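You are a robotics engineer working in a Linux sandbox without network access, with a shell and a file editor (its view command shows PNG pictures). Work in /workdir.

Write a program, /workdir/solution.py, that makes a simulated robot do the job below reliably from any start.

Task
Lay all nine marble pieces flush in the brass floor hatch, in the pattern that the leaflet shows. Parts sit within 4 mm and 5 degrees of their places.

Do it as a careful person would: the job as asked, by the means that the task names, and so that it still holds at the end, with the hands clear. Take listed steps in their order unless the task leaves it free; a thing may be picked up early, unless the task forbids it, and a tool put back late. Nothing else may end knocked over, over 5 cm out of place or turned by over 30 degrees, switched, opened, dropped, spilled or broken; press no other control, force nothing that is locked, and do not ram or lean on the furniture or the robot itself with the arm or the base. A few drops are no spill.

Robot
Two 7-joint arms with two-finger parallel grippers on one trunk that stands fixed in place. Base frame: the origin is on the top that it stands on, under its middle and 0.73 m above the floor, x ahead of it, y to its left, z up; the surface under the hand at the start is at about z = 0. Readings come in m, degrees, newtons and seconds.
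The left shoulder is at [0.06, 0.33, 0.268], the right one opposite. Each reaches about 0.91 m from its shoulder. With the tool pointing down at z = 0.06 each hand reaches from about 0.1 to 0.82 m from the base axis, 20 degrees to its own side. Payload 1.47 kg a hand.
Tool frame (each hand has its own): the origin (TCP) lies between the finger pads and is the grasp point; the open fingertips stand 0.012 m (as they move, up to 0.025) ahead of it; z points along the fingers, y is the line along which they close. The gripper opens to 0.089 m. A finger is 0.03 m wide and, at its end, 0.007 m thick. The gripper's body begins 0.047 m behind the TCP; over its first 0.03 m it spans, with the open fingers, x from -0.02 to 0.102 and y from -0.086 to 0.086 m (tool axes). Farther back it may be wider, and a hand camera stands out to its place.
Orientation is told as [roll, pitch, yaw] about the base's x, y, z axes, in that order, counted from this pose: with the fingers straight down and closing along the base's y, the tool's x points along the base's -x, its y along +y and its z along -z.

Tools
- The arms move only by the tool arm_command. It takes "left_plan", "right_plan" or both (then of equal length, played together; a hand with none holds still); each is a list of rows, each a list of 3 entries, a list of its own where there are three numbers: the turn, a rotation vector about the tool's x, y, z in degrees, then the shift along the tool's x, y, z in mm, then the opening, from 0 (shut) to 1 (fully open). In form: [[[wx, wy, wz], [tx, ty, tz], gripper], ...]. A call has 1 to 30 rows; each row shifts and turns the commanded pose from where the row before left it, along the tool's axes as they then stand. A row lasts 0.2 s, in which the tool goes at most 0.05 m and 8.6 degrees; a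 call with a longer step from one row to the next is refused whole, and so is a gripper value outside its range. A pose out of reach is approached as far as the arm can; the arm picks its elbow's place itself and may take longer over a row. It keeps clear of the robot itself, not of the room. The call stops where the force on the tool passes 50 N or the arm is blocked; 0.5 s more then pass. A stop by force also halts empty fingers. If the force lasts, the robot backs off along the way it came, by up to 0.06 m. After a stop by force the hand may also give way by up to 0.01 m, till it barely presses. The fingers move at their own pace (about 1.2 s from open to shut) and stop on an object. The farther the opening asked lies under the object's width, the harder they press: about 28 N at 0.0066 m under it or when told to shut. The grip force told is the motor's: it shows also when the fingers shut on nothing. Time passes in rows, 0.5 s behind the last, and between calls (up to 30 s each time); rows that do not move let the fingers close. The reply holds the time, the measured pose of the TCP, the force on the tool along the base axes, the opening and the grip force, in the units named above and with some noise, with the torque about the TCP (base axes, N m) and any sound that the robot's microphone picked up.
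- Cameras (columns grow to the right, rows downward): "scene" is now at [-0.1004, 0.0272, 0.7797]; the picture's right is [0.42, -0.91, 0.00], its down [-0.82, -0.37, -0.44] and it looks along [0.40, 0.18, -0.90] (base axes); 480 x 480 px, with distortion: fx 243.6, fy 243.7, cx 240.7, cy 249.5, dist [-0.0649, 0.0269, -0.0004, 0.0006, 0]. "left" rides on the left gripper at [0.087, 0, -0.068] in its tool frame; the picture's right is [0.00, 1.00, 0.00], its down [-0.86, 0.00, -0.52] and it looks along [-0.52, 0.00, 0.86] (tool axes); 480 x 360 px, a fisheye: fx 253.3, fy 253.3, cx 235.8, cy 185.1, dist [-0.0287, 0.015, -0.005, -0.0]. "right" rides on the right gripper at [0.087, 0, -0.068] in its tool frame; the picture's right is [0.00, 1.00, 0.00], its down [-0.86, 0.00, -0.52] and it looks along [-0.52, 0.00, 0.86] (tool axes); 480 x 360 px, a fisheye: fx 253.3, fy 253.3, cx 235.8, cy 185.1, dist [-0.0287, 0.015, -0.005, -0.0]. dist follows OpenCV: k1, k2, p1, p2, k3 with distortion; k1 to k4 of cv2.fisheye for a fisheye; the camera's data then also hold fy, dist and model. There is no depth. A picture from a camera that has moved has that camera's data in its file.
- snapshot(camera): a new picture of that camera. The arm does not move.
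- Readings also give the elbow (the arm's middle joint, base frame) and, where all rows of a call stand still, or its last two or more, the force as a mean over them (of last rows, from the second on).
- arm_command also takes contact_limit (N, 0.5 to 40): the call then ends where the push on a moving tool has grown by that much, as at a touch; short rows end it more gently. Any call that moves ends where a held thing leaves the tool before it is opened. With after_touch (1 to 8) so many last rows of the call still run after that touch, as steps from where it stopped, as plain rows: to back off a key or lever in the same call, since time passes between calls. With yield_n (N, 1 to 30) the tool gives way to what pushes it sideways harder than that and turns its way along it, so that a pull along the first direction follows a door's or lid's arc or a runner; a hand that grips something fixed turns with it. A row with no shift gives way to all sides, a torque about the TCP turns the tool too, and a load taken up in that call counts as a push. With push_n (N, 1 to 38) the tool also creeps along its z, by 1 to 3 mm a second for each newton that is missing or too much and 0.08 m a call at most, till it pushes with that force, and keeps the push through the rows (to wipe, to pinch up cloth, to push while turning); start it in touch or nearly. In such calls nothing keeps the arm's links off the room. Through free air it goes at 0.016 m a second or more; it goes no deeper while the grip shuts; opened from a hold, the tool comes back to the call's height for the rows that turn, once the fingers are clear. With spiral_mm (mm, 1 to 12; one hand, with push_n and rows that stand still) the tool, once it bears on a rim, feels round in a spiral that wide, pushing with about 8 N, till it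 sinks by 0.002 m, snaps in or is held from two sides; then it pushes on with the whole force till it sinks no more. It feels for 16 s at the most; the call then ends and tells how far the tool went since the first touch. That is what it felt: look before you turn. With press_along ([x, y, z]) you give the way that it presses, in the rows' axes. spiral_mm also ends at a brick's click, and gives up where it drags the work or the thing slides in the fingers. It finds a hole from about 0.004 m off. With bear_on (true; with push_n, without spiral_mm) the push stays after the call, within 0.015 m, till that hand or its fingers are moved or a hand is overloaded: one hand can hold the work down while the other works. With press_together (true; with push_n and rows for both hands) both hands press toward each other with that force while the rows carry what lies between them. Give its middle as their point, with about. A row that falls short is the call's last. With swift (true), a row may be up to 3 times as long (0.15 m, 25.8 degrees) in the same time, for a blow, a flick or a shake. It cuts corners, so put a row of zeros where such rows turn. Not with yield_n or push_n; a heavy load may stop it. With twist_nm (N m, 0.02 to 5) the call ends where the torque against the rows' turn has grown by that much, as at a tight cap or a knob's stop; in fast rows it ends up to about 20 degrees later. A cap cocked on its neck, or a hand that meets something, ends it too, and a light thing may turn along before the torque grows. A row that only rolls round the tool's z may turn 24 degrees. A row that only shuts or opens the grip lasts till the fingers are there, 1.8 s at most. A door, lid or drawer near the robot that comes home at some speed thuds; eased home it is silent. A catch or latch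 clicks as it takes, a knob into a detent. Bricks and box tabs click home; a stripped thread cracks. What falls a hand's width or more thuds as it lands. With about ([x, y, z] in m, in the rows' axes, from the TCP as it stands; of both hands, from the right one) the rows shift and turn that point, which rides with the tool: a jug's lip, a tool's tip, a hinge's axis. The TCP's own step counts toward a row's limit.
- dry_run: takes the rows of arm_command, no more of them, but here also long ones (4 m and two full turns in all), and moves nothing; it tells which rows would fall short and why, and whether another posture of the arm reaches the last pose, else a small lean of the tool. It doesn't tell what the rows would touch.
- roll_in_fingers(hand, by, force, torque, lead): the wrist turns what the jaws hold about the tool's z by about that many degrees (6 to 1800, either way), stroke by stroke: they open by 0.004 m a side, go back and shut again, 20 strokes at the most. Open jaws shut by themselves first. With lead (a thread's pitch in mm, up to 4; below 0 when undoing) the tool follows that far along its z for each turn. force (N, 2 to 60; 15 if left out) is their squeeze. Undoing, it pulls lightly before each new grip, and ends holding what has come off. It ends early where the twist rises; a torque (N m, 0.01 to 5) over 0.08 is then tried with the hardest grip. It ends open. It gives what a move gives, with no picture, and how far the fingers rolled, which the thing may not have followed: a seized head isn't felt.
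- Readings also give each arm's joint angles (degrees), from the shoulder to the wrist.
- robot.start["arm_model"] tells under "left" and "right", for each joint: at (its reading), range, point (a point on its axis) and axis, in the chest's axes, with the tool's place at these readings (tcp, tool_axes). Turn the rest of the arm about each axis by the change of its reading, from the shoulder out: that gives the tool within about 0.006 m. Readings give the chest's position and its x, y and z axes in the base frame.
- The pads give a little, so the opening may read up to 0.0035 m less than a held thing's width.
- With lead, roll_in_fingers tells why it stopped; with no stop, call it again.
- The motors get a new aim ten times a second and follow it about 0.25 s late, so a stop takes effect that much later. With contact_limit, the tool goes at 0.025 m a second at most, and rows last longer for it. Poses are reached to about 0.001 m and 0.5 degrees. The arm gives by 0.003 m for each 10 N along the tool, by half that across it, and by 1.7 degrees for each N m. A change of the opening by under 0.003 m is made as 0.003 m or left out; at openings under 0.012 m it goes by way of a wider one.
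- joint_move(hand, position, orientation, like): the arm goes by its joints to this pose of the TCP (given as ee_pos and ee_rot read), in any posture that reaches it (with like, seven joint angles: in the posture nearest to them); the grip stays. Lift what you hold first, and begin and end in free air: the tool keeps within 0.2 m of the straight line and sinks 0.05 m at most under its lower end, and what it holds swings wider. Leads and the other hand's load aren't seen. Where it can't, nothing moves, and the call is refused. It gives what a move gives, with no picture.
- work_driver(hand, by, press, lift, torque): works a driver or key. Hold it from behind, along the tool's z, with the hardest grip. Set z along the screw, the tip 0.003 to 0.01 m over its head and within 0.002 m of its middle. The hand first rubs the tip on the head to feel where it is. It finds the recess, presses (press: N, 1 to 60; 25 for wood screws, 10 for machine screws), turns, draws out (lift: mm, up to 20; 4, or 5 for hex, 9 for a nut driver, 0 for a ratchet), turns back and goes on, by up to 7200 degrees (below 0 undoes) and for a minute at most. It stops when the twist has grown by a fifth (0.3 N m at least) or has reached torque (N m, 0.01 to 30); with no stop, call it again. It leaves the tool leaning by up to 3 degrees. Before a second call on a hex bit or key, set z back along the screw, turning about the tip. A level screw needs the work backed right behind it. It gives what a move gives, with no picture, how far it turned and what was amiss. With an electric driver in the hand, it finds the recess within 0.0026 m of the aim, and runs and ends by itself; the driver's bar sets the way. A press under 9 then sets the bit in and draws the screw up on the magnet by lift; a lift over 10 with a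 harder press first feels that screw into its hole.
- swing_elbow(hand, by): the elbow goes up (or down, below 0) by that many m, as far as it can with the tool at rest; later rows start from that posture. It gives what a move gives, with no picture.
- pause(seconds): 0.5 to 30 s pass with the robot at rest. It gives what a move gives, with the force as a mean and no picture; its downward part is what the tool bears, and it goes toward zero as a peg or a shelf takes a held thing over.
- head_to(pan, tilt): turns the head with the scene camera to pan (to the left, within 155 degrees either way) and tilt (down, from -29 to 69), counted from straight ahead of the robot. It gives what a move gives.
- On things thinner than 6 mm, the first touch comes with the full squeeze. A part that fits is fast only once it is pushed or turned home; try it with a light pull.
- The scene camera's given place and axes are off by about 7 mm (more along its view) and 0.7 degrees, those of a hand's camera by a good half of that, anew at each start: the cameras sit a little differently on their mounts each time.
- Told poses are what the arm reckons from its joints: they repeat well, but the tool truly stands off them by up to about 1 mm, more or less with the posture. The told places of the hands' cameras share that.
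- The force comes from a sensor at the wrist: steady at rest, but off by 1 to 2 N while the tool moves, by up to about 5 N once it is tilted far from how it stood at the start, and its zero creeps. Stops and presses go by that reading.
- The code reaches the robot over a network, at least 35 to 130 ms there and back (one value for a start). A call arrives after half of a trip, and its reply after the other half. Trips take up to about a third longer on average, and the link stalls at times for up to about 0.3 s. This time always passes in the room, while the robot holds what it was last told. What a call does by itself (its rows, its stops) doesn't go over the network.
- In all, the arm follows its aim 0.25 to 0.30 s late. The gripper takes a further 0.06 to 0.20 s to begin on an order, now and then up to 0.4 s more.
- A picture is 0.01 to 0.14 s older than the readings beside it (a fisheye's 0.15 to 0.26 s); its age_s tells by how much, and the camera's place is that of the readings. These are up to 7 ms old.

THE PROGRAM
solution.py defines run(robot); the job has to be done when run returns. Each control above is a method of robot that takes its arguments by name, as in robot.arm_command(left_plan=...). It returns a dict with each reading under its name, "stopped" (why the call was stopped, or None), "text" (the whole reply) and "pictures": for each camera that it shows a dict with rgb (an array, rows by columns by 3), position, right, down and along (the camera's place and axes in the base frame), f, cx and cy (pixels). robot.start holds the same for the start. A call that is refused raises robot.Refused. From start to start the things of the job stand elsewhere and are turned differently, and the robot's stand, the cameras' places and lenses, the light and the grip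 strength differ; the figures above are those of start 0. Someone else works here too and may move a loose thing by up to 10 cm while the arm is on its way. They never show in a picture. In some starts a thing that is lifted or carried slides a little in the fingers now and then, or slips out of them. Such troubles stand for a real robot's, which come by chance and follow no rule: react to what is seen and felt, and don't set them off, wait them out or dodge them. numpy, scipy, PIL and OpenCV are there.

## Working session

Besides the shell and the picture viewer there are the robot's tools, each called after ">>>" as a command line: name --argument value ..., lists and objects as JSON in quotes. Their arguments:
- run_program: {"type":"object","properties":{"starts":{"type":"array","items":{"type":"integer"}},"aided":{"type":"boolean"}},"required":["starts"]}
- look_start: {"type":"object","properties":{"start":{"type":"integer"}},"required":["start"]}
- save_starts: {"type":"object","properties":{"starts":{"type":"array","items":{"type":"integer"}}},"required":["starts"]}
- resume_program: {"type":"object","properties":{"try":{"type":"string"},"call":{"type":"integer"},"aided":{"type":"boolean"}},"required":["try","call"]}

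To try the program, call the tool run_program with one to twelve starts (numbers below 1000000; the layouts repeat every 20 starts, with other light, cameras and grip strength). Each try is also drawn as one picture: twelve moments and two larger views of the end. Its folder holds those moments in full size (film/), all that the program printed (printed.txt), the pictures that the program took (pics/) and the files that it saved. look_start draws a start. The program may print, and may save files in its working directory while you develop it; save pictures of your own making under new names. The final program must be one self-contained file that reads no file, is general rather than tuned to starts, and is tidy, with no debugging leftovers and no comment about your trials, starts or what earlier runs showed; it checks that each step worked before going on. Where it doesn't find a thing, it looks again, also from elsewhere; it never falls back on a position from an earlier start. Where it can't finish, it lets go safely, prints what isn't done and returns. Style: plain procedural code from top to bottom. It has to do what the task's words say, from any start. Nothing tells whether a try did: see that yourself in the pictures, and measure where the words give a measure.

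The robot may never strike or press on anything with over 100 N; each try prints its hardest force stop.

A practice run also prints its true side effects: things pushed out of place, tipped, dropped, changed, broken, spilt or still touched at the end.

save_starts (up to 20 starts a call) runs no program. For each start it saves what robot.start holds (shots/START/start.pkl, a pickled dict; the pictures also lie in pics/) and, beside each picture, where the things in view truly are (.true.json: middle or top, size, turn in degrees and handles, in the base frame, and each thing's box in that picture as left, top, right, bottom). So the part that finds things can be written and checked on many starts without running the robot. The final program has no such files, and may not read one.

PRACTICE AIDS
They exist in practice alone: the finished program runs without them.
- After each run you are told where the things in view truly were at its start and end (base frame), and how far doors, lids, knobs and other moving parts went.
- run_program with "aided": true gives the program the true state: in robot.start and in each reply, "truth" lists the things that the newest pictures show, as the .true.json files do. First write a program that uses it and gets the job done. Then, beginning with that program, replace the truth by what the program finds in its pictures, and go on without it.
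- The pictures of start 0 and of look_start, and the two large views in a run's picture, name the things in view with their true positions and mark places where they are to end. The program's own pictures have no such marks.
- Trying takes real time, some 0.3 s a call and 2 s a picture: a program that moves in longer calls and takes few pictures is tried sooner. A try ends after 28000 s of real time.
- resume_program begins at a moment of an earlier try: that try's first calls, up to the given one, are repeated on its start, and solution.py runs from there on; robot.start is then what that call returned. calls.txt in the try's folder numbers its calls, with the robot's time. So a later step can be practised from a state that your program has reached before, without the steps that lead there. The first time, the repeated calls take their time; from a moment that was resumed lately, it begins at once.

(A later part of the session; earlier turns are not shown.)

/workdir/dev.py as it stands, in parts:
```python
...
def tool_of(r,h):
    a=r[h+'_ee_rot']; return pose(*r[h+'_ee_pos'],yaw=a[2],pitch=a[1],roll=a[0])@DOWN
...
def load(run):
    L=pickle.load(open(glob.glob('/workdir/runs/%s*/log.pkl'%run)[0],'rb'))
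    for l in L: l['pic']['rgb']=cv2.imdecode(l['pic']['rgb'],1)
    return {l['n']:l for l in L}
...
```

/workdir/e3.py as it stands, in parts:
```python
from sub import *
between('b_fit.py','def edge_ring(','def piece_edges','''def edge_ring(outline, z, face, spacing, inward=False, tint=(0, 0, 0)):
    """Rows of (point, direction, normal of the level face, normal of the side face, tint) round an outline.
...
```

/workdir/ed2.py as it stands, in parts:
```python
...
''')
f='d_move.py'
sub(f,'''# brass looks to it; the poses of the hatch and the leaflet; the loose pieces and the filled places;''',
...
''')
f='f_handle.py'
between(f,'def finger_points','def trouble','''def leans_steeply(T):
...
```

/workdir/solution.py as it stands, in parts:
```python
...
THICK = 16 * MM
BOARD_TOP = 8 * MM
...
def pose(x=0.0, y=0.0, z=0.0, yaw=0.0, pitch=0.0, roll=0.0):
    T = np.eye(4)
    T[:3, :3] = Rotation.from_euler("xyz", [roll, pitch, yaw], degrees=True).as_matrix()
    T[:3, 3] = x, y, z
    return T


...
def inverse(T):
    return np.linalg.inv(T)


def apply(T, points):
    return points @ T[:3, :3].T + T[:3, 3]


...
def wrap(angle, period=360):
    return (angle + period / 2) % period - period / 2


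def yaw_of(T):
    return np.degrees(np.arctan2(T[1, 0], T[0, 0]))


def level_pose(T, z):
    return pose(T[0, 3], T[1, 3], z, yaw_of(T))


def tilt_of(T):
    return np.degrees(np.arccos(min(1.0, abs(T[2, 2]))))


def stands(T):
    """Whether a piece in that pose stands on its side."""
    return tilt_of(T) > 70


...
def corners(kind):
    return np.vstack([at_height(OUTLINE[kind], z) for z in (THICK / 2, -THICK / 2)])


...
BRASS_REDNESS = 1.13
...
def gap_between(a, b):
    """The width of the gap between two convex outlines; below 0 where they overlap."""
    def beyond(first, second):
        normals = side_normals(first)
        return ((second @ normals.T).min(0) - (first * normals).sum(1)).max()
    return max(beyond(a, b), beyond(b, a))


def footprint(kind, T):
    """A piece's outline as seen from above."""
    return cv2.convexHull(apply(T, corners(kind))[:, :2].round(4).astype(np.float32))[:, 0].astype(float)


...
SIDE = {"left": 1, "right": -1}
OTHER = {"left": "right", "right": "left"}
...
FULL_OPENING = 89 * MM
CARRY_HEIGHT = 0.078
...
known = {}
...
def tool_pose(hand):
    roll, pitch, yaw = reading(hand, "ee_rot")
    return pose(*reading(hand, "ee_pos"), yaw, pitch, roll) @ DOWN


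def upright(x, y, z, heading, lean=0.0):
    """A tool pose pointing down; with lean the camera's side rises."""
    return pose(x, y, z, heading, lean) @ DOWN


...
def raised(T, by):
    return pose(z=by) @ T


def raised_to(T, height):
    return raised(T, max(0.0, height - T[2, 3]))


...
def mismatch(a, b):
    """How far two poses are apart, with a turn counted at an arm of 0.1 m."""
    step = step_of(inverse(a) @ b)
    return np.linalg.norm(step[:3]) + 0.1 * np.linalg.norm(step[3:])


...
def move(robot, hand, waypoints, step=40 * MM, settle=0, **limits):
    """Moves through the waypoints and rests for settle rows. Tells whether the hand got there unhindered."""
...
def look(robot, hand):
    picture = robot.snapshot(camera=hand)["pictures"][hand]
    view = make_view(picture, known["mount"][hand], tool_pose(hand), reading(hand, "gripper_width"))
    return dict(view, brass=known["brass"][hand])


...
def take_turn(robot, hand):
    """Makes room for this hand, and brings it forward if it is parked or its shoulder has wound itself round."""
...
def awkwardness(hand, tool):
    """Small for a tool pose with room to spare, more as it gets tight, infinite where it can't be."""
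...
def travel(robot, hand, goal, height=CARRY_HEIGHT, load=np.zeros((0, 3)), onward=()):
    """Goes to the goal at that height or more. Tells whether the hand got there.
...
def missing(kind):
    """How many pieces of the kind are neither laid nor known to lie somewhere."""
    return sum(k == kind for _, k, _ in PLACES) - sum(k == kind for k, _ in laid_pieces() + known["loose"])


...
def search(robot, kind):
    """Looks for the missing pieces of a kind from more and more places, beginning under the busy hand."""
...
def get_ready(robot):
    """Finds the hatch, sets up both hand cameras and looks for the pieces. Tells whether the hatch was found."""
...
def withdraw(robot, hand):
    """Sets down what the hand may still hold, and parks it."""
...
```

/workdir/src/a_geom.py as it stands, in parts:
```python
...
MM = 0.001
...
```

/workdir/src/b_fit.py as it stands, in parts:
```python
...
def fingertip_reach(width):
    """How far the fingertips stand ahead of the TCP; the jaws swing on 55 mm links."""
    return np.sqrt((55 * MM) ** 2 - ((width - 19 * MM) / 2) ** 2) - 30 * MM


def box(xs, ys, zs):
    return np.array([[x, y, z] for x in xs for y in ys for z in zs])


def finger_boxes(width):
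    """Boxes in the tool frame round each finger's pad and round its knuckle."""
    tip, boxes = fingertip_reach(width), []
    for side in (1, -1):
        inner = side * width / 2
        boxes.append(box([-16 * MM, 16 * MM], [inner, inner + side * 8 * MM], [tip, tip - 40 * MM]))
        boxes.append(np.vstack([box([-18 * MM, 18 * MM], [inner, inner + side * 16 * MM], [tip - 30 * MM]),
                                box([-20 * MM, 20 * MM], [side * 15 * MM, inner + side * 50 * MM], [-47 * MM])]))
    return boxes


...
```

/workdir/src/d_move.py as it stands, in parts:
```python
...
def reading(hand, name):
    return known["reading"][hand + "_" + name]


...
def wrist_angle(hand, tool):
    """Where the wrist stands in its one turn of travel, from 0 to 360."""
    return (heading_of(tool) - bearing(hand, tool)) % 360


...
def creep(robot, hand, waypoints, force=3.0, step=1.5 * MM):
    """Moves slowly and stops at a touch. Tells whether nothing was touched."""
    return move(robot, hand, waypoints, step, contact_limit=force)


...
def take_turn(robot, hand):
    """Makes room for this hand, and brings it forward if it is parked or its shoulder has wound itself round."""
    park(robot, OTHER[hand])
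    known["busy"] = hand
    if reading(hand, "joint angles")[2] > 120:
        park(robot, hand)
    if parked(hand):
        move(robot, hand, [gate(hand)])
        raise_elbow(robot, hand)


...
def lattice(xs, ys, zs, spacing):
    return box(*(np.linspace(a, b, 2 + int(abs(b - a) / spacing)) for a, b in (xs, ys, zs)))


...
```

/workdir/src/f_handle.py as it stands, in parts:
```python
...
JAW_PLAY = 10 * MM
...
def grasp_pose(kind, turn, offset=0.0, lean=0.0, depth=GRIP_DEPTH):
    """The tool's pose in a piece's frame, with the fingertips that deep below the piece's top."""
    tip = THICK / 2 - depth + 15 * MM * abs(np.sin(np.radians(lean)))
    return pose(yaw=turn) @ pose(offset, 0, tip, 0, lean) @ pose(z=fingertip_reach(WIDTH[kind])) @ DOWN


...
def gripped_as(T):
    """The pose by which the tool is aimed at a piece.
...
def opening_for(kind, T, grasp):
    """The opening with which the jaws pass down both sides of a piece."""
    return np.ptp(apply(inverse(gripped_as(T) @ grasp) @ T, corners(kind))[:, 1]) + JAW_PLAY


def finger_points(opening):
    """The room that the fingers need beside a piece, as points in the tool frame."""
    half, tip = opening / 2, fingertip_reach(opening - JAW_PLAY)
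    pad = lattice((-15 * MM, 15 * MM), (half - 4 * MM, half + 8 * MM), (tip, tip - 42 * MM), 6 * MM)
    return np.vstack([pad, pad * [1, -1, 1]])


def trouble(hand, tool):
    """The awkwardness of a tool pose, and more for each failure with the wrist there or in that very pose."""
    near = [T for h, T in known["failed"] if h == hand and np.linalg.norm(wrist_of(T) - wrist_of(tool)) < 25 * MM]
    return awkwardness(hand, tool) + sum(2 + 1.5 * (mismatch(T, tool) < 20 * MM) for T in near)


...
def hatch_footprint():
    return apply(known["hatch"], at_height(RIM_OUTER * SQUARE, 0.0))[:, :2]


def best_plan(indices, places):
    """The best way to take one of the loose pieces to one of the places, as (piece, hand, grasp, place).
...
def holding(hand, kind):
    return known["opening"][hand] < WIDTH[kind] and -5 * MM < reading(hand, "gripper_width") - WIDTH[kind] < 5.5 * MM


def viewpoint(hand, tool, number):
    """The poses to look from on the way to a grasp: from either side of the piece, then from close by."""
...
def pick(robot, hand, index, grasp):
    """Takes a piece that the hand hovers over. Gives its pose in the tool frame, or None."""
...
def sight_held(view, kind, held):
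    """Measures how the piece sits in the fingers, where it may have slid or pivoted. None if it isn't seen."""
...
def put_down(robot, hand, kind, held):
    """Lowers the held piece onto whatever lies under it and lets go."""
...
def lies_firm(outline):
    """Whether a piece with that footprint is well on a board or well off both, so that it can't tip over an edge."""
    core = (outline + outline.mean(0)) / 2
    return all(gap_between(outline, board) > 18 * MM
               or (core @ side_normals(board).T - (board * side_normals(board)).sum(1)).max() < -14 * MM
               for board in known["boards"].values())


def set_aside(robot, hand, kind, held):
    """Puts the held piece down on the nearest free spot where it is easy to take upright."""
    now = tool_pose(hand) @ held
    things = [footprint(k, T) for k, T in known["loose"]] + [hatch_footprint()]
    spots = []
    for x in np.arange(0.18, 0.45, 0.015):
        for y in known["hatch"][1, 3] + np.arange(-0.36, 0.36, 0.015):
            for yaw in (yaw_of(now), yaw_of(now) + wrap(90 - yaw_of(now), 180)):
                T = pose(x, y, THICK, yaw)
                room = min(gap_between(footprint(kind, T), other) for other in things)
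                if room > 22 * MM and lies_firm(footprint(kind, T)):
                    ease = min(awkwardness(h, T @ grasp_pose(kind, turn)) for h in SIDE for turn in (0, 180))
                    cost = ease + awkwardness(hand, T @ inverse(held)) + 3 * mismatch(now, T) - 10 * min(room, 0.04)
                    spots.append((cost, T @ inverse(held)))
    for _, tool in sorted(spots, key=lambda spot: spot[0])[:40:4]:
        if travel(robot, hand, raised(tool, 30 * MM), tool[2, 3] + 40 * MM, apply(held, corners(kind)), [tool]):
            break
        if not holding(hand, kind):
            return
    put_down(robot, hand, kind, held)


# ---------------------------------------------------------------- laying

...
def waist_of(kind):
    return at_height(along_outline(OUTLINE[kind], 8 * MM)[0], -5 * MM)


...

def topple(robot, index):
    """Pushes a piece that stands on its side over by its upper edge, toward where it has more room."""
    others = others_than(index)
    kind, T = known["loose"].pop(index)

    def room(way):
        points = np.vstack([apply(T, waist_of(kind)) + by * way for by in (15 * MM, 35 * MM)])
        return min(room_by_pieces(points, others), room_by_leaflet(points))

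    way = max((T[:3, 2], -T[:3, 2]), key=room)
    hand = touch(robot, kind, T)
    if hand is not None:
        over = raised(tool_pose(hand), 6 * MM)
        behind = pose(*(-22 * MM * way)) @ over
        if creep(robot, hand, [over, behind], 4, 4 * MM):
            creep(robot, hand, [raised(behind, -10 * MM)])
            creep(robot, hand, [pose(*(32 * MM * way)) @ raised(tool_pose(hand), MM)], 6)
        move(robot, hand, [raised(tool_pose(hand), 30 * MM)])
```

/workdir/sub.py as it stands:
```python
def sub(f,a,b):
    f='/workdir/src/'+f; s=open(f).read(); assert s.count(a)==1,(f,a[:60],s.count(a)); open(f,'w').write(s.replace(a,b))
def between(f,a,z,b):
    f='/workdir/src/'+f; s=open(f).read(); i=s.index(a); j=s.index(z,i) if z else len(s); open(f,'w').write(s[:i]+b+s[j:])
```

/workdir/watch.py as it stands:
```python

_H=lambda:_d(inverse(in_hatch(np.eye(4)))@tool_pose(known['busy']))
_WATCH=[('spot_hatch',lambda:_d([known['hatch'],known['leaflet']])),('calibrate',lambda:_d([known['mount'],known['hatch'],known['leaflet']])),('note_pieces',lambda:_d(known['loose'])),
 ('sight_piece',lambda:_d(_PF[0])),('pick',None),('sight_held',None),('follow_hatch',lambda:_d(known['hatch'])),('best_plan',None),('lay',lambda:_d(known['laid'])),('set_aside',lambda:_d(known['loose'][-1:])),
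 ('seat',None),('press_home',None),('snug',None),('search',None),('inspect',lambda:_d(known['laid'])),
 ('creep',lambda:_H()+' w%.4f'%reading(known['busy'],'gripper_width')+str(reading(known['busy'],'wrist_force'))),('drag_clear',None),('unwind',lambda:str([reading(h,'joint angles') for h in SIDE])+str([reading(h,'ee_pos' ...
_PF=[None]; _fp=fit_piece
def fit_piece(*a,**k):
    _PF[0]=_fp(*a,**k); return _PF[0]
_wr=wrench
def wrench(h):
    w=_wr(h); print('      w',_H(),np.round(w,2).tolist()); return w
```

View /workdir/v/a.png

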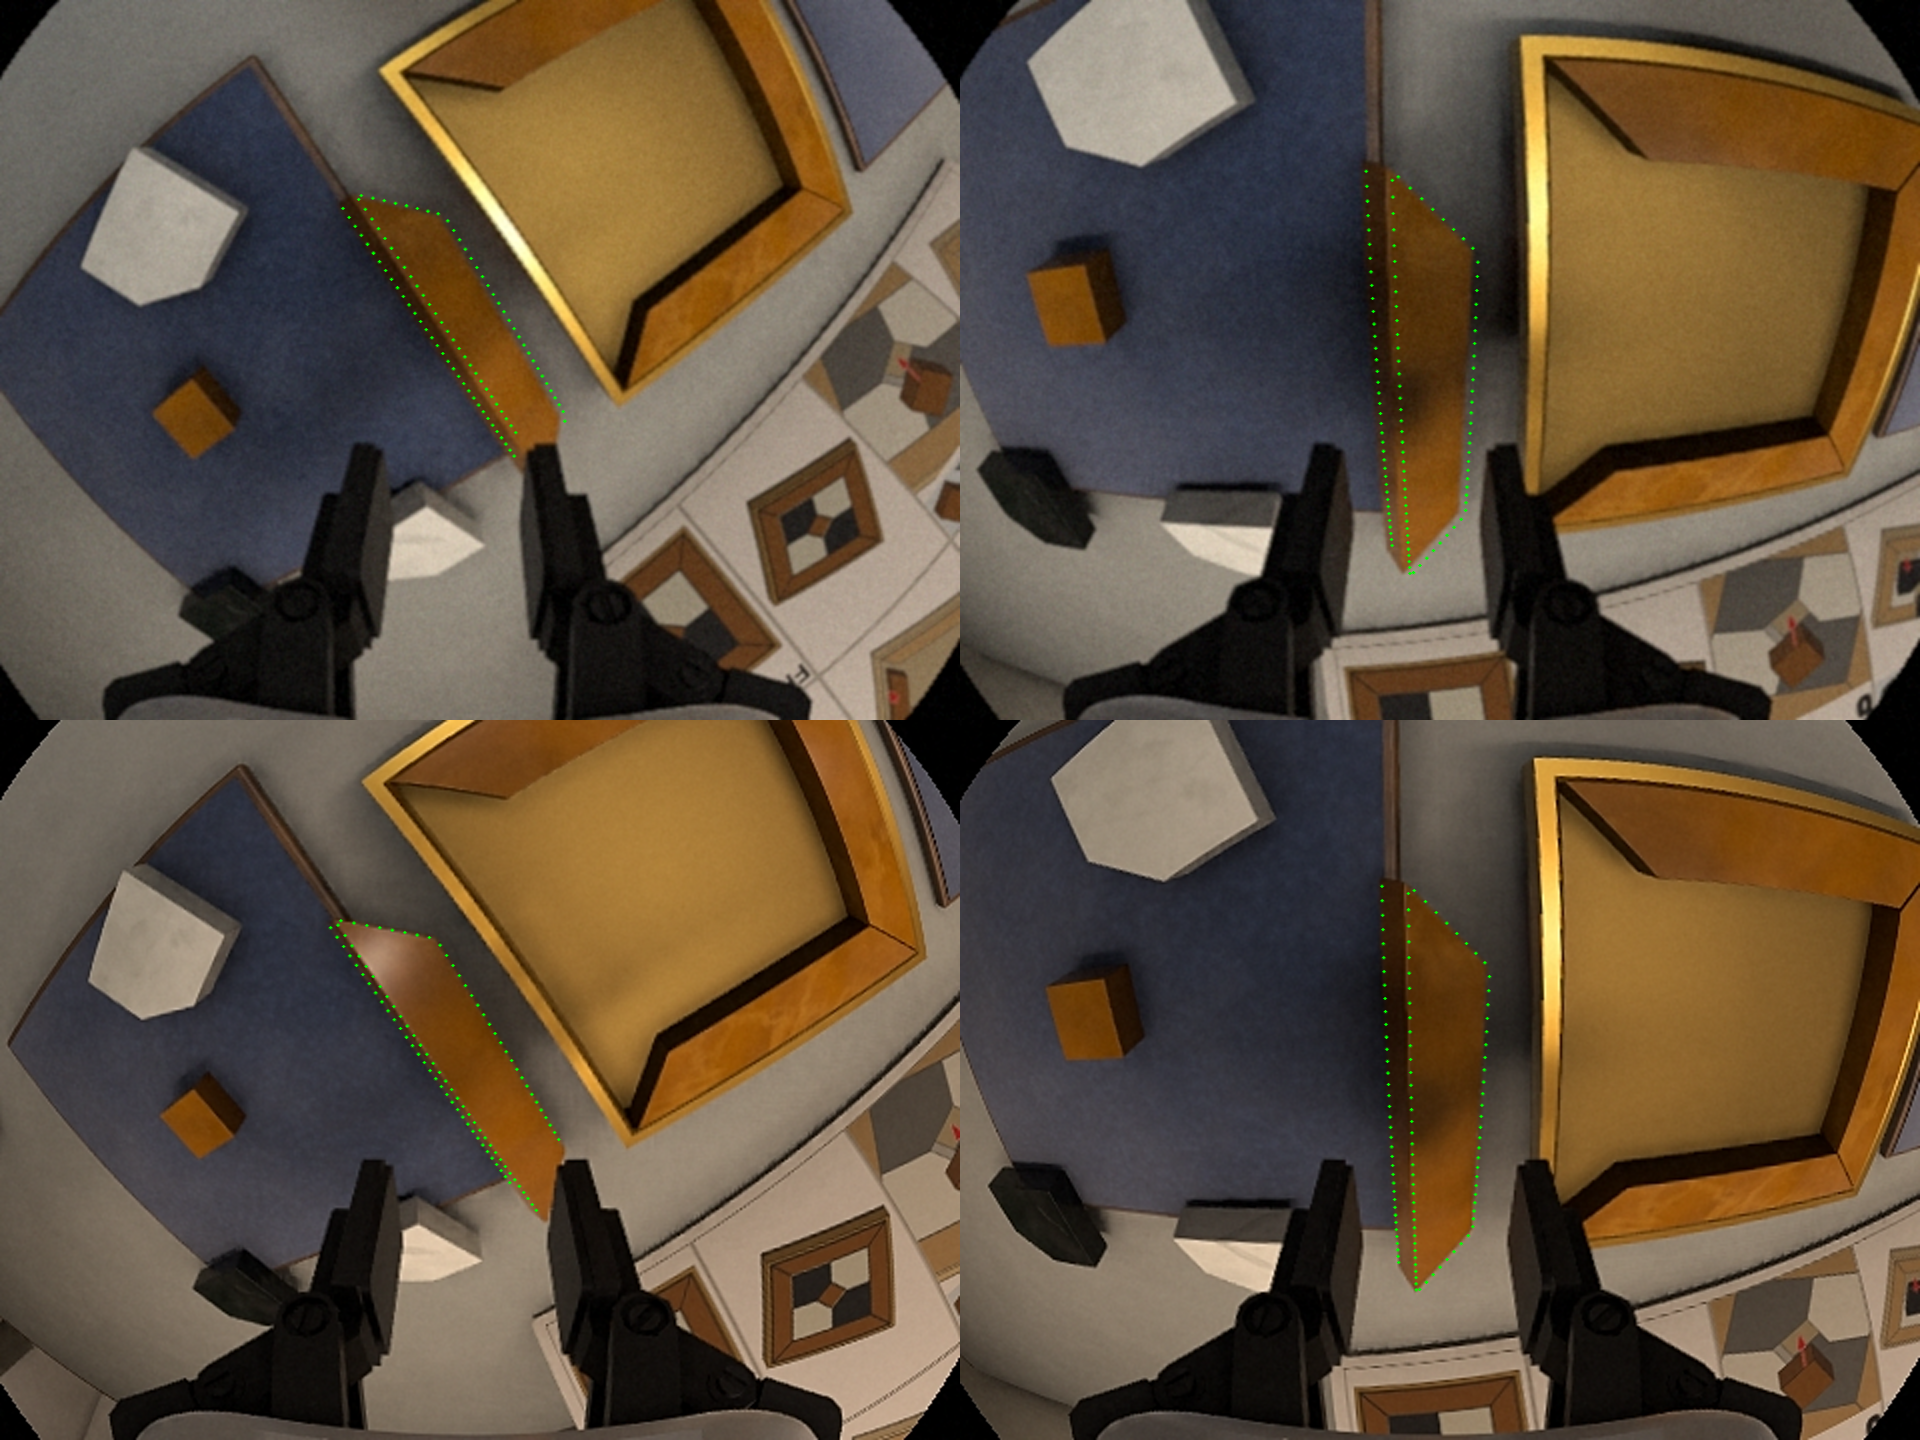

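```bash
cd /workdir && W=330 ./q 028 114 74 83 | grep -v TRUTH | cut -c1-330; sed -n '280,292p' runs/028_start114/calls.txt | cut -c1-200
```

```text
#74 set_aside (left, strip, [-0.4 0.0 24.2|y0.0 r0.0 p0.1]) -> None ((strip, [257.1 -113.0 16.1|y-7.7 r-0.1 p-0.0]))
#74 advance () -> None ====================
#74 best_plan ((5), (3)) -> (5, left, [0.0 0.0 23.9|y0.0], 3) 
#77 sight_piece ((view77), 5) -> True ([255.8 -117.8 17.0|y-7.6], 0.8141)
#79 sight_piece ((view77, view79), 5) -> True ([256.1 -117.5 15.9|y-7.6], 0.7843)
#81 sight_piece ((view77, view79, view81), 5) -> True ([255.8 -117.6 16.2|y-7.6], 0.7983)
#82 creep (left, ([255.8 -117.6 61.9|y-7.6], [255.8 -117.6 39.9|y-7.6])) -> False [-71.2 -291.6 53.4|y-8.3 r-0.2 p-0.1] w0.0328[0.1, 0.0, 0.2]
#83 pick (left, 5, [0.0 0.0 23.9|y0.0]) -> None 
#83 advance () -> None ====================
#83 best_plan ((5), (3)) -> (5, right, [0.0 0.0 23.9|y0.0], 3) 
280 459.1 s arm_command
281 459.5 s dry_run
282 461.5 s arm_command
283 461.6 s snapshot
284 464.2 s arm_command
285 464.3 s snapshot
286 466.3 s arm_command
287 466.4 s snapshot
288 469.6 s arm_command
289 471.4 s arm_command
290 473.2 s arm_command
291 476.6 s arm_command
292 479.3 s arm_command
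```

```bash
cd /workdir && python3 - <<'E'
from dev import *
L=load('028_start114')
for n in (77,79,81): 
    r=L[n]['r']; print(n,r['left_joint angles'],r['left_ee_pos'],r['left_ee_rot'],r['left_elbow'], round(wrist_angle('left',tool_of(r,'left'))))
E
grep -c "creep.*False" runs/027_*/printed.txt | tr '\n' ' '; grep -h "pick (.*None" runs/027_*/printed.txt | wc -l
```

```text
77 [175.0, -74.3, -79.5, 114.8, -71.5, 92.4, -46.1] [0.2569, -0.1127, 0.1505] [-0.2, 0.1, 22.2] [0.3431, 0.3029, 0.3561] 88
79 [175.5, -68.8, -88.2, 116.1, -69.9, 82.4, -107.0] [0.2559, -0.1183, 0.1091] [0.0, 0.2, -37.6] [0.3359, 0.299, 0.376] 29
81 [175.5, -72.4, -89.4, 117.0, -74.0, 82.4, -83.1] [0.258, -0.1177, 0.0875] [-0.2, 0.0, -14.7] [0.3421, 0.2989, 0.3571] 51
runs/027_start112/printed.txt:10 runs/027_start113/printed.txt:13 runs/027_start114/printed.txt:37 runs/027_start115/printed.txt:13 runs/027_start116/printed.txt:5 runs/027_start117/printed.txt:9 runs/027_start118/printed.txt:7 runs/027_start119/printed.txt:11 runs/027_start148/printed.txt:15 runs/027_start156/printed.txt:5 runs/027_start160/printed.txt:7 runs/027_start168/printed.txt:12 62
```

```bash
cd /workdir && cat > ed4.py <<'E'
from sub import *
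between('f_handle.py','def finger_points','def trouble','''def finger_points(opening):
    """The room that the fingers need beside a piece, as points in the tool frame; only their ends are thin."""
    half, tip = opening / 2, fingertip_reach(opening - JAW_PLAY)
    finger = np.vstack([lattice((-15 * MM, 15 * MM), (half - 4 * MM, half + thick), (tip - start, tip - end), 6 * MM)
                        for thick, start, end in MM * np.array([(8, 0, 5), (12.5, 10.5, 42)])])
    return np.vstack([finger, finger * [1, -1, 1]])


''')
sub('b_fit.py','''        boxes.append(box([-16 * MM, 16 * MM], [inner, inner + side * 8 * MM], [tip, tip - 40 * MM]))
''','''        boxes.append(np.vstack([box([-16 * MM, 16 * MM], [inner, inner + side * thick], [tip - back])
                                for thick, back in MM * np.array([(8, 0), (11, 8), (11, 40)])]))
''')
sub('d_move.py','''    if reading(hand, "joint angles")[2] > 120:
''','''    if reading(hand, "joint angles")[0] > 170 or reading(hand, "joint angles")[2] > 120:
''')
E
PYTHONPATH=. python3 ed4.py; python3 - <<'E'
import pickle,glob,numpy as np
for h in ('left','right'):
    A=[]
    for f in sorted(glob.glob('/workdir/runs/027*/log.pkl')):
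        A+=[l['r'][h+'_joint angles'] for l in pickle.load(open(f,'rb')) if l['hand']==h]
    A=np.array(A); print(h,len(A),np.percentile(A[:,0],[0,1,5,50,95,99,100]),np.percentile(A[:,2],[0,1,5,50,95,99,100]))
E
```

```text
left 705 [-86.    -70.768 -37.24   14.6    94.78  123.38  160.1  ] [-1.20800e+02 -1.02980e+02 -7.84200e+01  1.00000e-01  5.87800e+01
  1.08852e+02  1.30800e+02]
right 371 [-126.7   -95.59  -19.05   25.8    53.3    86.61   96.4 ] [-81.8  -55.51 -20.35  26.2   76.85 142.33 155.4 ]
```

```bash
cd /workdir && cat > ed5.py <<'E'
from sub import *
f='f_handle.py'
between(f,'def set_aside','# ---------------------------------------------------------------- laying','''def set_aside(robot, hand, kind, held, lean=0.0):
    """Puts the held piece down, flat or with a lean, on the nearest free spot where it is easy to take upright."""
    now = tool_pose(hand) @ held
    things = [footprint(k, T) for k, T in known["loose"]] + [hatch_footprint()]
    height = BOARD_TOP - apply(pose(pitch=lean), corners(kind))[:, 2].min()
    spots = []
    for x in np.arange(0.18, 0.45, 0.015):
        for y in known["hatch"][1, 3] + np.arange(-0.36, 0.36, 0.015):
            for yaw in (90, -90) if lean else (yaw_of(now), yaw_of(now) + wrap(90 - yaw_of(now), 180)):
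                T = pose(x, y, THICK, yaw)
                outline = footprint(kind, T @ np.diag([3 if lean else 1, 1, 1, 1]))
                room = min(gap_between(outline, other) for other in things)
                if room > 22 * MM and lies_firm(outline):
                    tool = pose(x, y, height, yaw, lean) @ inverse(held)
                    ease = min(awkwardness(h, T @ grasp_pose(kind, turn)) for h in SIDE for turn in (0, 180))
                    spots.append((ease + awkwardness(hand, tool) + 3 * mismatch(now, T) - 10 * min(room, 0.04), tool))
    for _, tool in sorted(spots, key=lambda spot: spot[0])[:40:4]:
        if travel(robot, hand, raised(tool, 30 * MM), tool[2, 3] + 40 * MM, apply(held, corners(kind)), [tool]):
            break
        if not holding(hand, kind):
            return
    put_down(robot, hand, kind, held)


''')
sub(f,'''def topple(robot, index):
    """Pushes a piece that stands on its side over by its upper edge, toward where it has more room."""''','''def topple(robot, index, way=None):
    """Pushes a piece that stands on its side over by its upper edge, that way or toward where it has more room."""''')
sub(f,'''    def room(way):
        points = np.vstack([apply(T, waist_of(kind)) + by * way for by in (15 * MM, 35 * MM)])''','''    def room(side):
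        points = np.vstack([apply(T, waist_of(kind)) + by * side for by in (15 * MM, 35 * MM)])''')
sub(f,'''    way = max((T[:3, 2], -T[:3, 2]), key=room)
''','''    way = max((T[:3, 2], -T[:3, 2]), key=room) if way is None else way
''')
open('/workdir/src/'+f,'a').write('''

def turn_over(robot, hand):
    """Leans the held diamond so far that it falls on its side when let go, and then pushes it on over."""
    index = len(known["loose"])
    set_aside(robot, hand, "diamond", inverse(grasp_pose("diamond", 0)), lean=68)
    if len(known["loose"]) > index and tilt_of(known["loose"][index][1]) > 60:
        leaning = known["loose"][index][1]
        standing = level_pose(leaning, leaning[2, 3] - 2 * MM) @ pose(x=5 * MM, pitch=90)
        known["loose"][index] = ("diamond", standing)
        move(robot, hand, [raised(tool_pose(hand), 50 * MM)])
        topple(robot, index, standing[:3, 2])
''')
E
PYTHONPATH=. python3 ed5.py
cat > e10.py <<'E'


# ---- experiment: turns the diamond over again and again
def run(robot):
    known.update(reading=robot.start, busy="left", hatch=None, leaflet=None, boards={},
                 loose=[], laid=[], doubted=[], failed=[], pressed=[], dragged=[],
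                 opening={hand: FULL_OPENING for hand in SIDE}, mount={hand: np.eye(4) for hand in SIDE},
                 brass={hand: BRASS_REDNESS for hand in SIDE})
    get_ready(robot)
    done = 0
    for _ in range(8):
        if missing("diamond"):
            search(robot, "diamond")
        wanted = [i for i, (k, _) in enumerate(known["loose"]) if k == "diamond"]
        if not wanted:
            break
        if stands(known["loose"][wanted[0]][1]):
            topple(robot, wanted[0]); continue
        plan = best_plan(wanted, [8])
        if plan is None: break
        index, hand, grasp, place = plan
        kind, T = known["loose"][index]
        take_turn(robot, hand)
        tool, known["opening"][hand] = gripped_as(T) @ grasp, opening_for(kind, T, grasp)
        if not travel(robot, hand, viewpoint(hand, tool, 0), 0.11): break
        held = pick(robot, hand, index, grasp)
        if held is None: continue
        move(robot, hand, [raised_to(tool_pose(hand), CARRY_HEIGHT)], settle=1)
        if not holding(hand, kind): continue
        def heldlook(): return look(robot, hand)
        sight_held(heldlook(), kind, held)
        done += 1
        if done == 4:
            set_aside(robot, hand, kind, held); break
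        turn_over(robot, hand)
        known["failed"] = []
    for hand in (known["busy"], OTHER[known["busy"]]):
        withdraw(robot, hand)
E
cat src/[a-z]_*.py e10.py watch.py hooks.py > solution.py; python3 -m py_compile solution.py
```

```text
(no output)
```

>>> run_program --starts '[119,114]' --aided true

```text
start 119: the program ran to its end; ended at 288 s after 234 calls; force stops 1, the hardest at 88 N; side effects: none; picture: runs/029_start119/film.png
truly, at the start (base frame, m): floor hatch middle [0.3, 0.165, 0.011], turned -90.0 degrees; amber border strip middle [0.198, 0.324, 0.015], turned 52.0 degrees; white marble tile middle [0.207, 0.029, 0.016], turned 38.0 degrees; amber border strip middle [0.287, 0.38, 0.016], turned 90.0 degrees; black marble tile middle [0.339, -0.141, 0.016], turned -72.0 degrees; amber border strip middle [0.343, 0.38, 0.016], turned -90.0 degrees; white marble tile middle [0.402, 0.006, 0.016], turned -44.0 degrees; amber border strip middle [0.399, 0.38, 0.016], turned -90.0 degrees; black marble tile middle [0.241, -0.146, 0.016], turned -113.0 degrees; amber diamond middle [0.292, 0.019, 0.016], turned -85.0 degrees; leaflet middle [0.568, 0.193, 0.133], turned -89.0 degrees; blue parts board middle [0.305, -0.055, 0.004], turned -90.0 degrees; blue parts board middle [0.315, 0.38, 0.004], turned -90.0 degrees
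truly, at the end (base frame, m): floor hatch middle [0.3, 0.166, 0.011], turned -90.0 degrees; amber border strip middle [0.198, 0.324, 0.015], turned 52.0 degrees; white marble tile middle [0.207, 0.029, 0.016], turned 38.0 degrees; amber border strip middle [0.287, 0.38, 0.016], turned 90.0 degrees; black marble tile middle [0.339, -0.141, 0.016], turned -72.0 degrees; amber border strip middle [0.343, 0.38, 0.016], turned -90.0 degrees; white marble tile middle [0.402, 0.006, 0.016], turned -44.0 degrees; amber border strip middle [0.399, 0.38, 0.016], turned -90.0 degrees; black marble tile middle [0.241, -0.146, 0.016], turned -113.0 degrees; amber diamond middle [0.255, -0.046, 0.016], turned 90.0 degrees; yellow napkin middle [0.287, 0.792, 0.023], its own corners [[0.274, 0.802, 0.007], [0.323, 0.727, 0.005], [0.292, 0.756, 0.046], [0.3, 0.844, 0.005]], 15% lying open; blue parts board middle [0.315, 0.38, 0.004], turned -90.0 degrees; white linen tub middle [0.3, 0.795, 0.015], turned -90.0 degrees

start 114: the program ran to its end; ended at 334 s after 334 calls; force stops 0; side effects: none; picture: runs/029_start114/film.png
truly, at the start (base frame, m): floor hatch middle [0.343, 0.173, 0.011], turned -92.0 degrees; amber border strip middle [0.231, 0.38, 0.016], turned -90.0 degrees; white marble tile middle [0.247, -0.001, 0.016], turned 106.0 degrees; amber border strip middle [0.286, 0.408, 0.016], turned -91.0 degrees; black marble tile middle [0.395, -0.135, 0.016], turned 86.0 degrees; amber border strip middle [0.343, 0.38, 0.016], turned -90.0 degrees; white marble tile middle [0.418, -0.024, 0.014], turned 88.0 degrees; amber border strip middle [0.399, 0.38, 0.016], turned -90.0 degrees; black marble tile middle [0.178, -0.228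, 0.008], turned -2.0 degrees; amber diamond middle [0.305, -0.044, 0.016], turned -97.0 degrees; blue parts board middle [0.305, -0.044, 0.004], turned -97.0 degrees; leaflet middle [0.59, 0.199, 0.133], turned -83.0 degrees; blue parts board middle [0.315, 0.38, 0.004], turned -90.0 degrees
truly, at the end (base frame, m): floor hatch middle [0.343, 0.173, 0.011], turned -92.0 degrees; amber border strip middle [0.231, 0.38, 0.016], turned -90.0 degrees; white marble tile middle [0.247, -0.001, 0.016], turned 106.0 degrees; amber border strip middle [0.286, 0.408, 0.016], turned -91.0 degrees; black marble tile middle [0.395, -0.135, 0.016], turned 86.0 degrees; amber border strip middle [0.343, 0.38, 0.016], turned -90.0 degrees; white marble tile middle [0.418, -0.024, 0.014], turned 88.0 degrees; amber border strip middle [0.399, 0.38, 0.016], turned -90.0 degrees; black marble tile middle [0.178, -0.228, 0.008], turned -2.0 degrees; amber diamond middle [0.21, 0.173, 0.008], turned 0.0 degrees; yellow napkin middle [0.287, 0.792, 0.023], its own corners [[0.274, 0.802, 0.007], [0.323, 0.727, 0.005], [0.292, 0.756, 0.046], [0.3, 0.844, 0.005]], 15% lying open; blue parts board middle [0.315, 0.38, 0.004], turned -90.0 degrees; white linen tub middle [0.3, 0.795, 0.015], turned -90.0 degrees
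```

```bash
cd /workdir && for s in 119 114; do echo == $s; W=210 ./q 029 $s 60 400 | grep -E "TRUTH|force on|set_aside|topple|touch|pick |dry|left the" | sed -e "s/('[a-z]*', ([^)]*), [^)]*), //g" | cut -c1-170 | head -40; done
```

```text
== 119
#71 pick (left, 4, [0.0 0.0 23.9|y90.0]) -> [-0.6 -0.0 23.9|y90.0 r0.3 p0.0] 
   #73 TRUTH [('diamond', (0.293, 0.02, 0.054), -85.0, 0)]
   #74 dry left hand would fall short: row 2, 3, 4, 5 (row 2: the arm would meet the robot's body; short by 0.014 m and 6.0 degrees; no clear posture reaches the last pos
   #75 dry left hand would fall short: row 4, 5, 6, 7 (row 4: joint 4 at its end (1 is at the shoulder); short by 0.004 m and 2.0 degrees; no clear posture reaches the la
   #76 dry left hand would fall short: row 3, 4, 5, 6, 7 (row 3: joint 4 at its end (1 is at the shoulder); short by 0.009 m and 4.0 degrees; no clear posture reaches the
   #77 dry left hand would fall short: row 5, 6, 7, 8, 9 (row 5: joint 4 at its end (1 is at the shoulder); short by 0.005 m and 2.0 degrees; no clear posture reaches the
   #78 dry left hand would fall short: row 6, 7, 8, 9, 10 (row 6: the arm would meet the robot's body; short by 0.015 m and 6.0 degrees; no clear posture reaches the last
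   #79 dry left hand would fall short: row 8, 9, 10, 11, 12 (row 8: the arm would meet the robot's body; short by 0.01 m and 5.0 degrees; no clear posture reaches the las
   #80 dry left hand would fall short: row 2, 3, 4, 5 (row 2: joint 4 at its end (1 is at the shoulder); short by 0.008 m and 3.0 degrees; no clear posture reaches the la
   #81 dry left hand would fall short: row 4, 5, 6, 7 (row 4: joint 4 at its end (1 is at the shoulder); short by 0.013 m and 6.0 degrees; no clear posture reaches the la
   #82 dry left hand would fall short: row 3, 4, 5, 6, 7 (row 3: joint 2, 4 at its end (1 is at the shoulder); short by 0.008 m and 3.0 degrees; no clear posture reaches 
   #83 dry left hand would fall short: row 5, 6, 7, 8, 9 (row 5: joint 2, 4 at its end (1 is at the shoulder); short by 0.006 m and 3.0 degrees; no clear posture reaches 
   #84 dry left hand would fall short: row 7, 8, 9, 10 (row 7: the arm would meet the robot's body; short by 0.066 m and 0.0 degrees; no clear posture reaches the last po
   #85 dry left hand would fall short: row 9, 10, 11, 12 (row 9: the arm would meet the robot's body; short by 0.068 m and 0.0 degrees; no clear posture reaches the last 
   #86 dry left hand would fall short: row 2, 3, 4, 5 (row 2: joint 4 at its end (1 is at the shoulder); short by 0.02 m and 6.0 degrees; no clear posture reaches the las
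   #87 dry left hand would fall short: row 5, 6, 7, 8 (row 5: the arm would meet the robot's body; short by 0.033 m and 16.0 degrees; no clear posture reaches the last po
   #88 dry left hand would fall short: row 3, 4, 5, 6, 7 (row 3: joint 4 at its end (1 is at the shoulder); short by 0.018 m and 6.0 degrees; no clear posture reaches the
   #89 dry left hand would fall short: row 6, 7, 8, 9, 10 (row 6: joint 2, 4 at its end (1 is at the shoulder); short by 0.007 m and 3.0 degrees; no clear posture reaches
   #90 dry left hand would fall short: row 7, 8, 9, 10 (row 7: joint 2, 4 at its end (1 is at the shoulder); short by 0.025 m and 0.0 degrees; no clear posture reaches th
   #91 dry left hand would fall short: row 10, 11, 12, 13 (row 10: joint 2, 4 at its end (1 is at the shoulder); short by 0.026 m and 0.0 degrees; no clear posture reache
   #94 arm_command left [0.2546, -0.0231, 0.0359] w 0.0264 F [-0.2, -1.1, 0.9] the force on the tool passed its limit at 88 N (the readings are from after the  []
#97 set_aside (left, diamond, [0.0 0.0 23.9|y0.0]) -> None ((diamond, [254.6 -45.1 26.6|y90.1 r0.0 p67.1]))
#101 touch (diamond, [254.6 -40.1 24.6|y0.0 r-90.1 p90.0]) -> left 
#105 topple (8, [-0.0017, 1.0, 0.0]) -> None 
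   #108 TRUTH [('diamond', (0.255, -0.018, 0.016), 90.0, 180)]
#121 pick (left, 8, [0.0 0.0 23.9|y90.0]) -> [0.2 0.0 23.6|y90.0 r0.2 p0.0] 
   #123 TRUTH [('diamond', (0.255, -0.019, 0.054), 90.0, 180)]
   #124 dry left hand would fall short: row 2, 3, 4, 5 (row 2: the arm would meet the robot's body; short by 0.014 m and 5.0 degrees; no clear posture reaches the last po
   #125 dry left hand would fall short: row 5, 6, 7, 8 (row 5: the arm would meet the robot's body; short by 0.004 m and 2.0 degrees; no clear posture reaches the last po
   #126 dry left hand would fall short: row 3, 4, 5, 6, 7 (row 3: joint 4 at its end (1 is at the shoulder); short by 0.01 m and 4.0 degrees; no clear posture reaches the
   #127 dry left hand would fall short: row 6, 7, 8, 9, 10 (row 6: joint 4 at its end (1 is at the shoulder); short by 0.008 m and 4.0 degrees; no clear posture reaches t
   #128 dry left hand would fall short: row 6, 7, 8, 9, 10 (row 6: the arm would meet the robot's body; short by 0.014 m and 5.0 degrees; no clear posture reaches the las
   #129 dry left hand would fall short: row 9, 10, 11, 12, 13 (row 9: the arm would meet the robot's body; short by 0.008 m and 4.0 degrees; no clear posture reaches the 
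   #130 dry left hand would fall short: row 3, 4, 5 (row 3: the arm would meet the robot's body; short by 0.057 m and 19.0 degrees; no clear posture reaches the last pose
   #131 dry left hand would fall short: row 5, 6, 7, 8 (row 5: joint 4 at its end (1 is at the shoulder); short by 0.01 m and 4.0 degrees; no clear posture reaches the la
   #132 dry left hand would fall short: row 3, 4, 5, 6, 7 (row 3: joint 4 at its end (1 is at the shoulder); short by 0.023 m and 8.0 degrees; no clear posture reaches th
   #133 dry left hand would fall short: row 6, 7, 8, 9, 10 (row 6: joint 2, 4 at its end (1 is at the shoulder); short by 0.006 m and 2.0 degrees; no clear posture reache
   #134 dry left hand would fall short: row 7, 8, 9, 10 (row 7: the arm would meet the robot's body; short by 0.064 m and 0.0 degrees; no clear posture reaches the last p
   #135 dry left hand would fall short: row 10, 11, 12, 13 (row 10: the arm would meet the robot's body; short by 0.064 m and 0.0 degrees; no clear posture reaches the la
   #136 dry left hand would fall short: row 2, 3, 4, 5 (row 2: joint 4 at its end (1 is at the shoulder); short by 0.021 m and 6.0 degrees; no clear posture reaches the l
== 114
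#69 pick (left, 4, [0.0 0.0 23.9|y0.0]) -> [0.1 0.0 23.7|y0.0 r0.0 p0.2] 
   #71 TRUTH [('diamond', (0.305, -0.045, 0.054), -97.0, 0)]
   #72 dry left hand would fall short: row 6, 7, 8 (row 6: the arm would meet the robot's body; short by 0.018 m and 13.0 degrees; no clear posture reaches the last pose 
   #73 dry left hand would fall short: row 8, 9, 10 (row 8: the arm would meet the robot's body; short by 0.031 m and 16.0 degrees; no clear posture reaches the last pose
   #74 dry left hand would fall short: row 7, 8, 9, 10 (row 7: the arm would meet the robot's body; short by 0.026 m and 18.0 degrees; no clear posture reaches the last p
   #75 dry left hand would fall short: row 9, 10, 11, 12 (row 9: joint 4 at its end (1 is at the shoulder); short by 0.03 m and 15.0 degrees; no clear posture reaches the
   #76 dry left hand would fall short: row 9, 10, 11, 12, 13 (row 9: the arm would meet the robot's body; short by 0.008 m and 5.0 degrees; no clear posture reaches the l
   #77 dry left hand would fall short: row 11, 12, 13, 14, 15 (row 11: the arm would meet the robot's body; short by 0.014 m and 7.0 degrees; no clear posture reaches the
   #78 dry left hand would fall short: row 6, 7, 8 (row 6: the arm would meet the robot's body; short by 0.027 m and 16.0 degrees; no clear posture reaches the last pose 
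   #79 dry left hand would fall short: row 8, 9, 10 (row 8: the arm would meet the robot's body; short by 0.031 m and 16.0 degrees; no clear posture reaches the last pose
   #80 dry left hand would fall short: row 7, 8, 9, 10 (row 7: the arm would meet the robot's body; short by 0.035 m and 21.0 degrees; no clear posture reaches the last p
   #81 dry left hand would fall short: row 8, 9, 10, 11, 12 (row 8: the arm would meet the robot's body; short by 0.015 m and 7.0 degrees; no clear posture reaches the la
   #82 dry left hand would fall short: row 9, 10, 11, 12, 13 (row 9: the arm would meet the robot's body; short by 0.01 m and 6.0 degrees; no clear posture reaches the la
   #83 dry left hand would fall short: row 11, 12, 13, 14, 15 (row 11: the arm would meet the robot's body; short by 0.014 m and 7.0 degrees; no clear posture reaches the
   #84 dry left hand would fall short: row 6, 7, 8 (row 6: the arm would meet the robot's body; short by 0.036 m and 20.0 degrees; no clear posture reaches the last pose 
   #85 dry left hand would fall short: row 9, 10, 11 (row 9: the arm would meet the robot's body; short by 0.052 m and 24.0 degrees; no clear posture reaches the last pos
   #86 dry left hand would fall short: row 6, 7, 8, 9, 10 (row 6: the arm would meet the robot's body; short by 0.006 m and 3.0 degrees; no clear posture reaches the last
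   #87 dry left hand would fall short: row 9, 10, 11, 12, 13 (row 9: the arm would meet the robot's body; short by 0.008 m and 4.0 degrees; no clear posture reaches the l
   #88 dry left hand would fall short: row 10, 11, 12, 13 (row 10: the arm would meet the robot's body; short by 0.079 m and 0.0 degrees; no clear posture reaches the las
   #89 dry left hand would fall short: row 13, 14, 15, 16 (row 13: the arm would meet the robot's body; short by 0.071 m and 0.0 degrees; no clear posture reaches the las
   #90 dry left hand would fall short: row 5, 6, 7, 8 (row 5: the arm would meet the robot's body; short by 0.006 m and 3.0 degrees; no clear posture reaches the last pos
   #91 dry left hand would fall short: row 8, 9, 10, 11 (row 8: joint 4 at its end (1 is at the shoulder); short by 0.007 m and 3.0 degrees; no clear posture reaches the 
   #92 dry left hand would fall short: row 7, 8, 9, 10 (row 7: the arm would meet the robot's body; short by 0.04 m and 19.0 degrees; no clear posture reaches the last po
   #93 dry left hand would fall short: row 9, 10, 11, 12, 13 (row 9: joint 4 at its end (1 is at the shoulder); short by 0.005 m and 2.0 degrees; no clear posture reaches
   #94 dry left hand would fall short: row 10, 11, 12, 13 (row 10: the arm would meet the robot's body; short by 0.036 m and 0.0 degrees; no clear posture reaches the las
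   #95 dry left hand would fall short: row 13, 14, 15, 16 (row 13: the arm would meet the robot's body; short by 0.036 m and 0.0 degrees; no clear posture reaches the las
   #96 dry left hand would fall short: row 6, 7, 8 (row 6: the arm would meet the robot's body; short by 0.044 m and 19.0 degrees; no clear posture reaches the last pose 
   #97 dry left hand would fall short: row 8, 9, 10, 11 (row 8: joint 4 at its end (1 is at the shoulder); short by 0.016 m and 6.0 degrees; no clear posture reaches the 
   #98 dry left hand would fall short: row 7, 8, 9, 10 (row 7: joint 2, 4 at its end (1 is at the shoulder); short by 0.019 m and 9.0 degrees; no clear posture reaches th
   #99 dry left hand would fall short: row 9, 10, 11, 12, 13 (row 9: joint 2, 4 at its end (1 is at the shoulder); short by 0.006 m and 2.0 degrees; no clear posture reac
   #100 dry left hand would fall short: row 10, 11, 12, 13 (row 10: the arm would meet the robot's body; short by 0.025 m and 0.0 degrees; no clear posture reaches the la
   #101 dry left hand would fall short: row 13, 14, 15, 16 (row 13: the arm would meet the robot's body; short by 0.037 m and 0.0 degrees; no clear posture reaches the la
   #102 dry left hand would fall short: row 6, 7, 8 (row 6: the arm would meet the robot's body; short by 0.006 m and 2.0 degrees; no clear posture reaches the last pose 
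   #103 dry left hand would fall short: row 8, 9, 10, 11 (row 8: the arm would meet the robot's body; short by 0.039 m and 15.0 degrees; no clear posture reaches the last
   #104 dry left hand would fall short: row 9, 10 (row 9: the arm would meet the robot's body; short by 0.018 m and 0.0 degrees; no clear posture reaches the last pose fr
   #105 dry left hand would fall short: row 9, 10, 11, 12, 13 (row 9: joint 2, 4 at its end (1 is at the shoulder); short by 0.005 m and 2.0 degrees; no clear posture rea
   #106 dry left hand would fall short: row 12, 13 (row 12: the arm would meet the robot's body; short by 0.017 m and 0.0 degrees; no clear posture reaches the last pose 
   #107 dry left hand would fall short: row 15, 16 (row 15: the arm would meet the robot's body; short by 0.017 m and 0.0 degrees; no clear posture reaches the last pose 
   #108 dry left hand would fall short: row 6, 7, 8 (row 6: the arm would meet the robot's body; short by 0.033 m and 17.0 degrees; no clear posture reaches the last pose
   #109 dry left hand would fall short: row 9, 10, 11 (row 9: the arm would meet the robot's body; short by 0.047 m and 22.0 degrees; no clear posture reaches the last po
```

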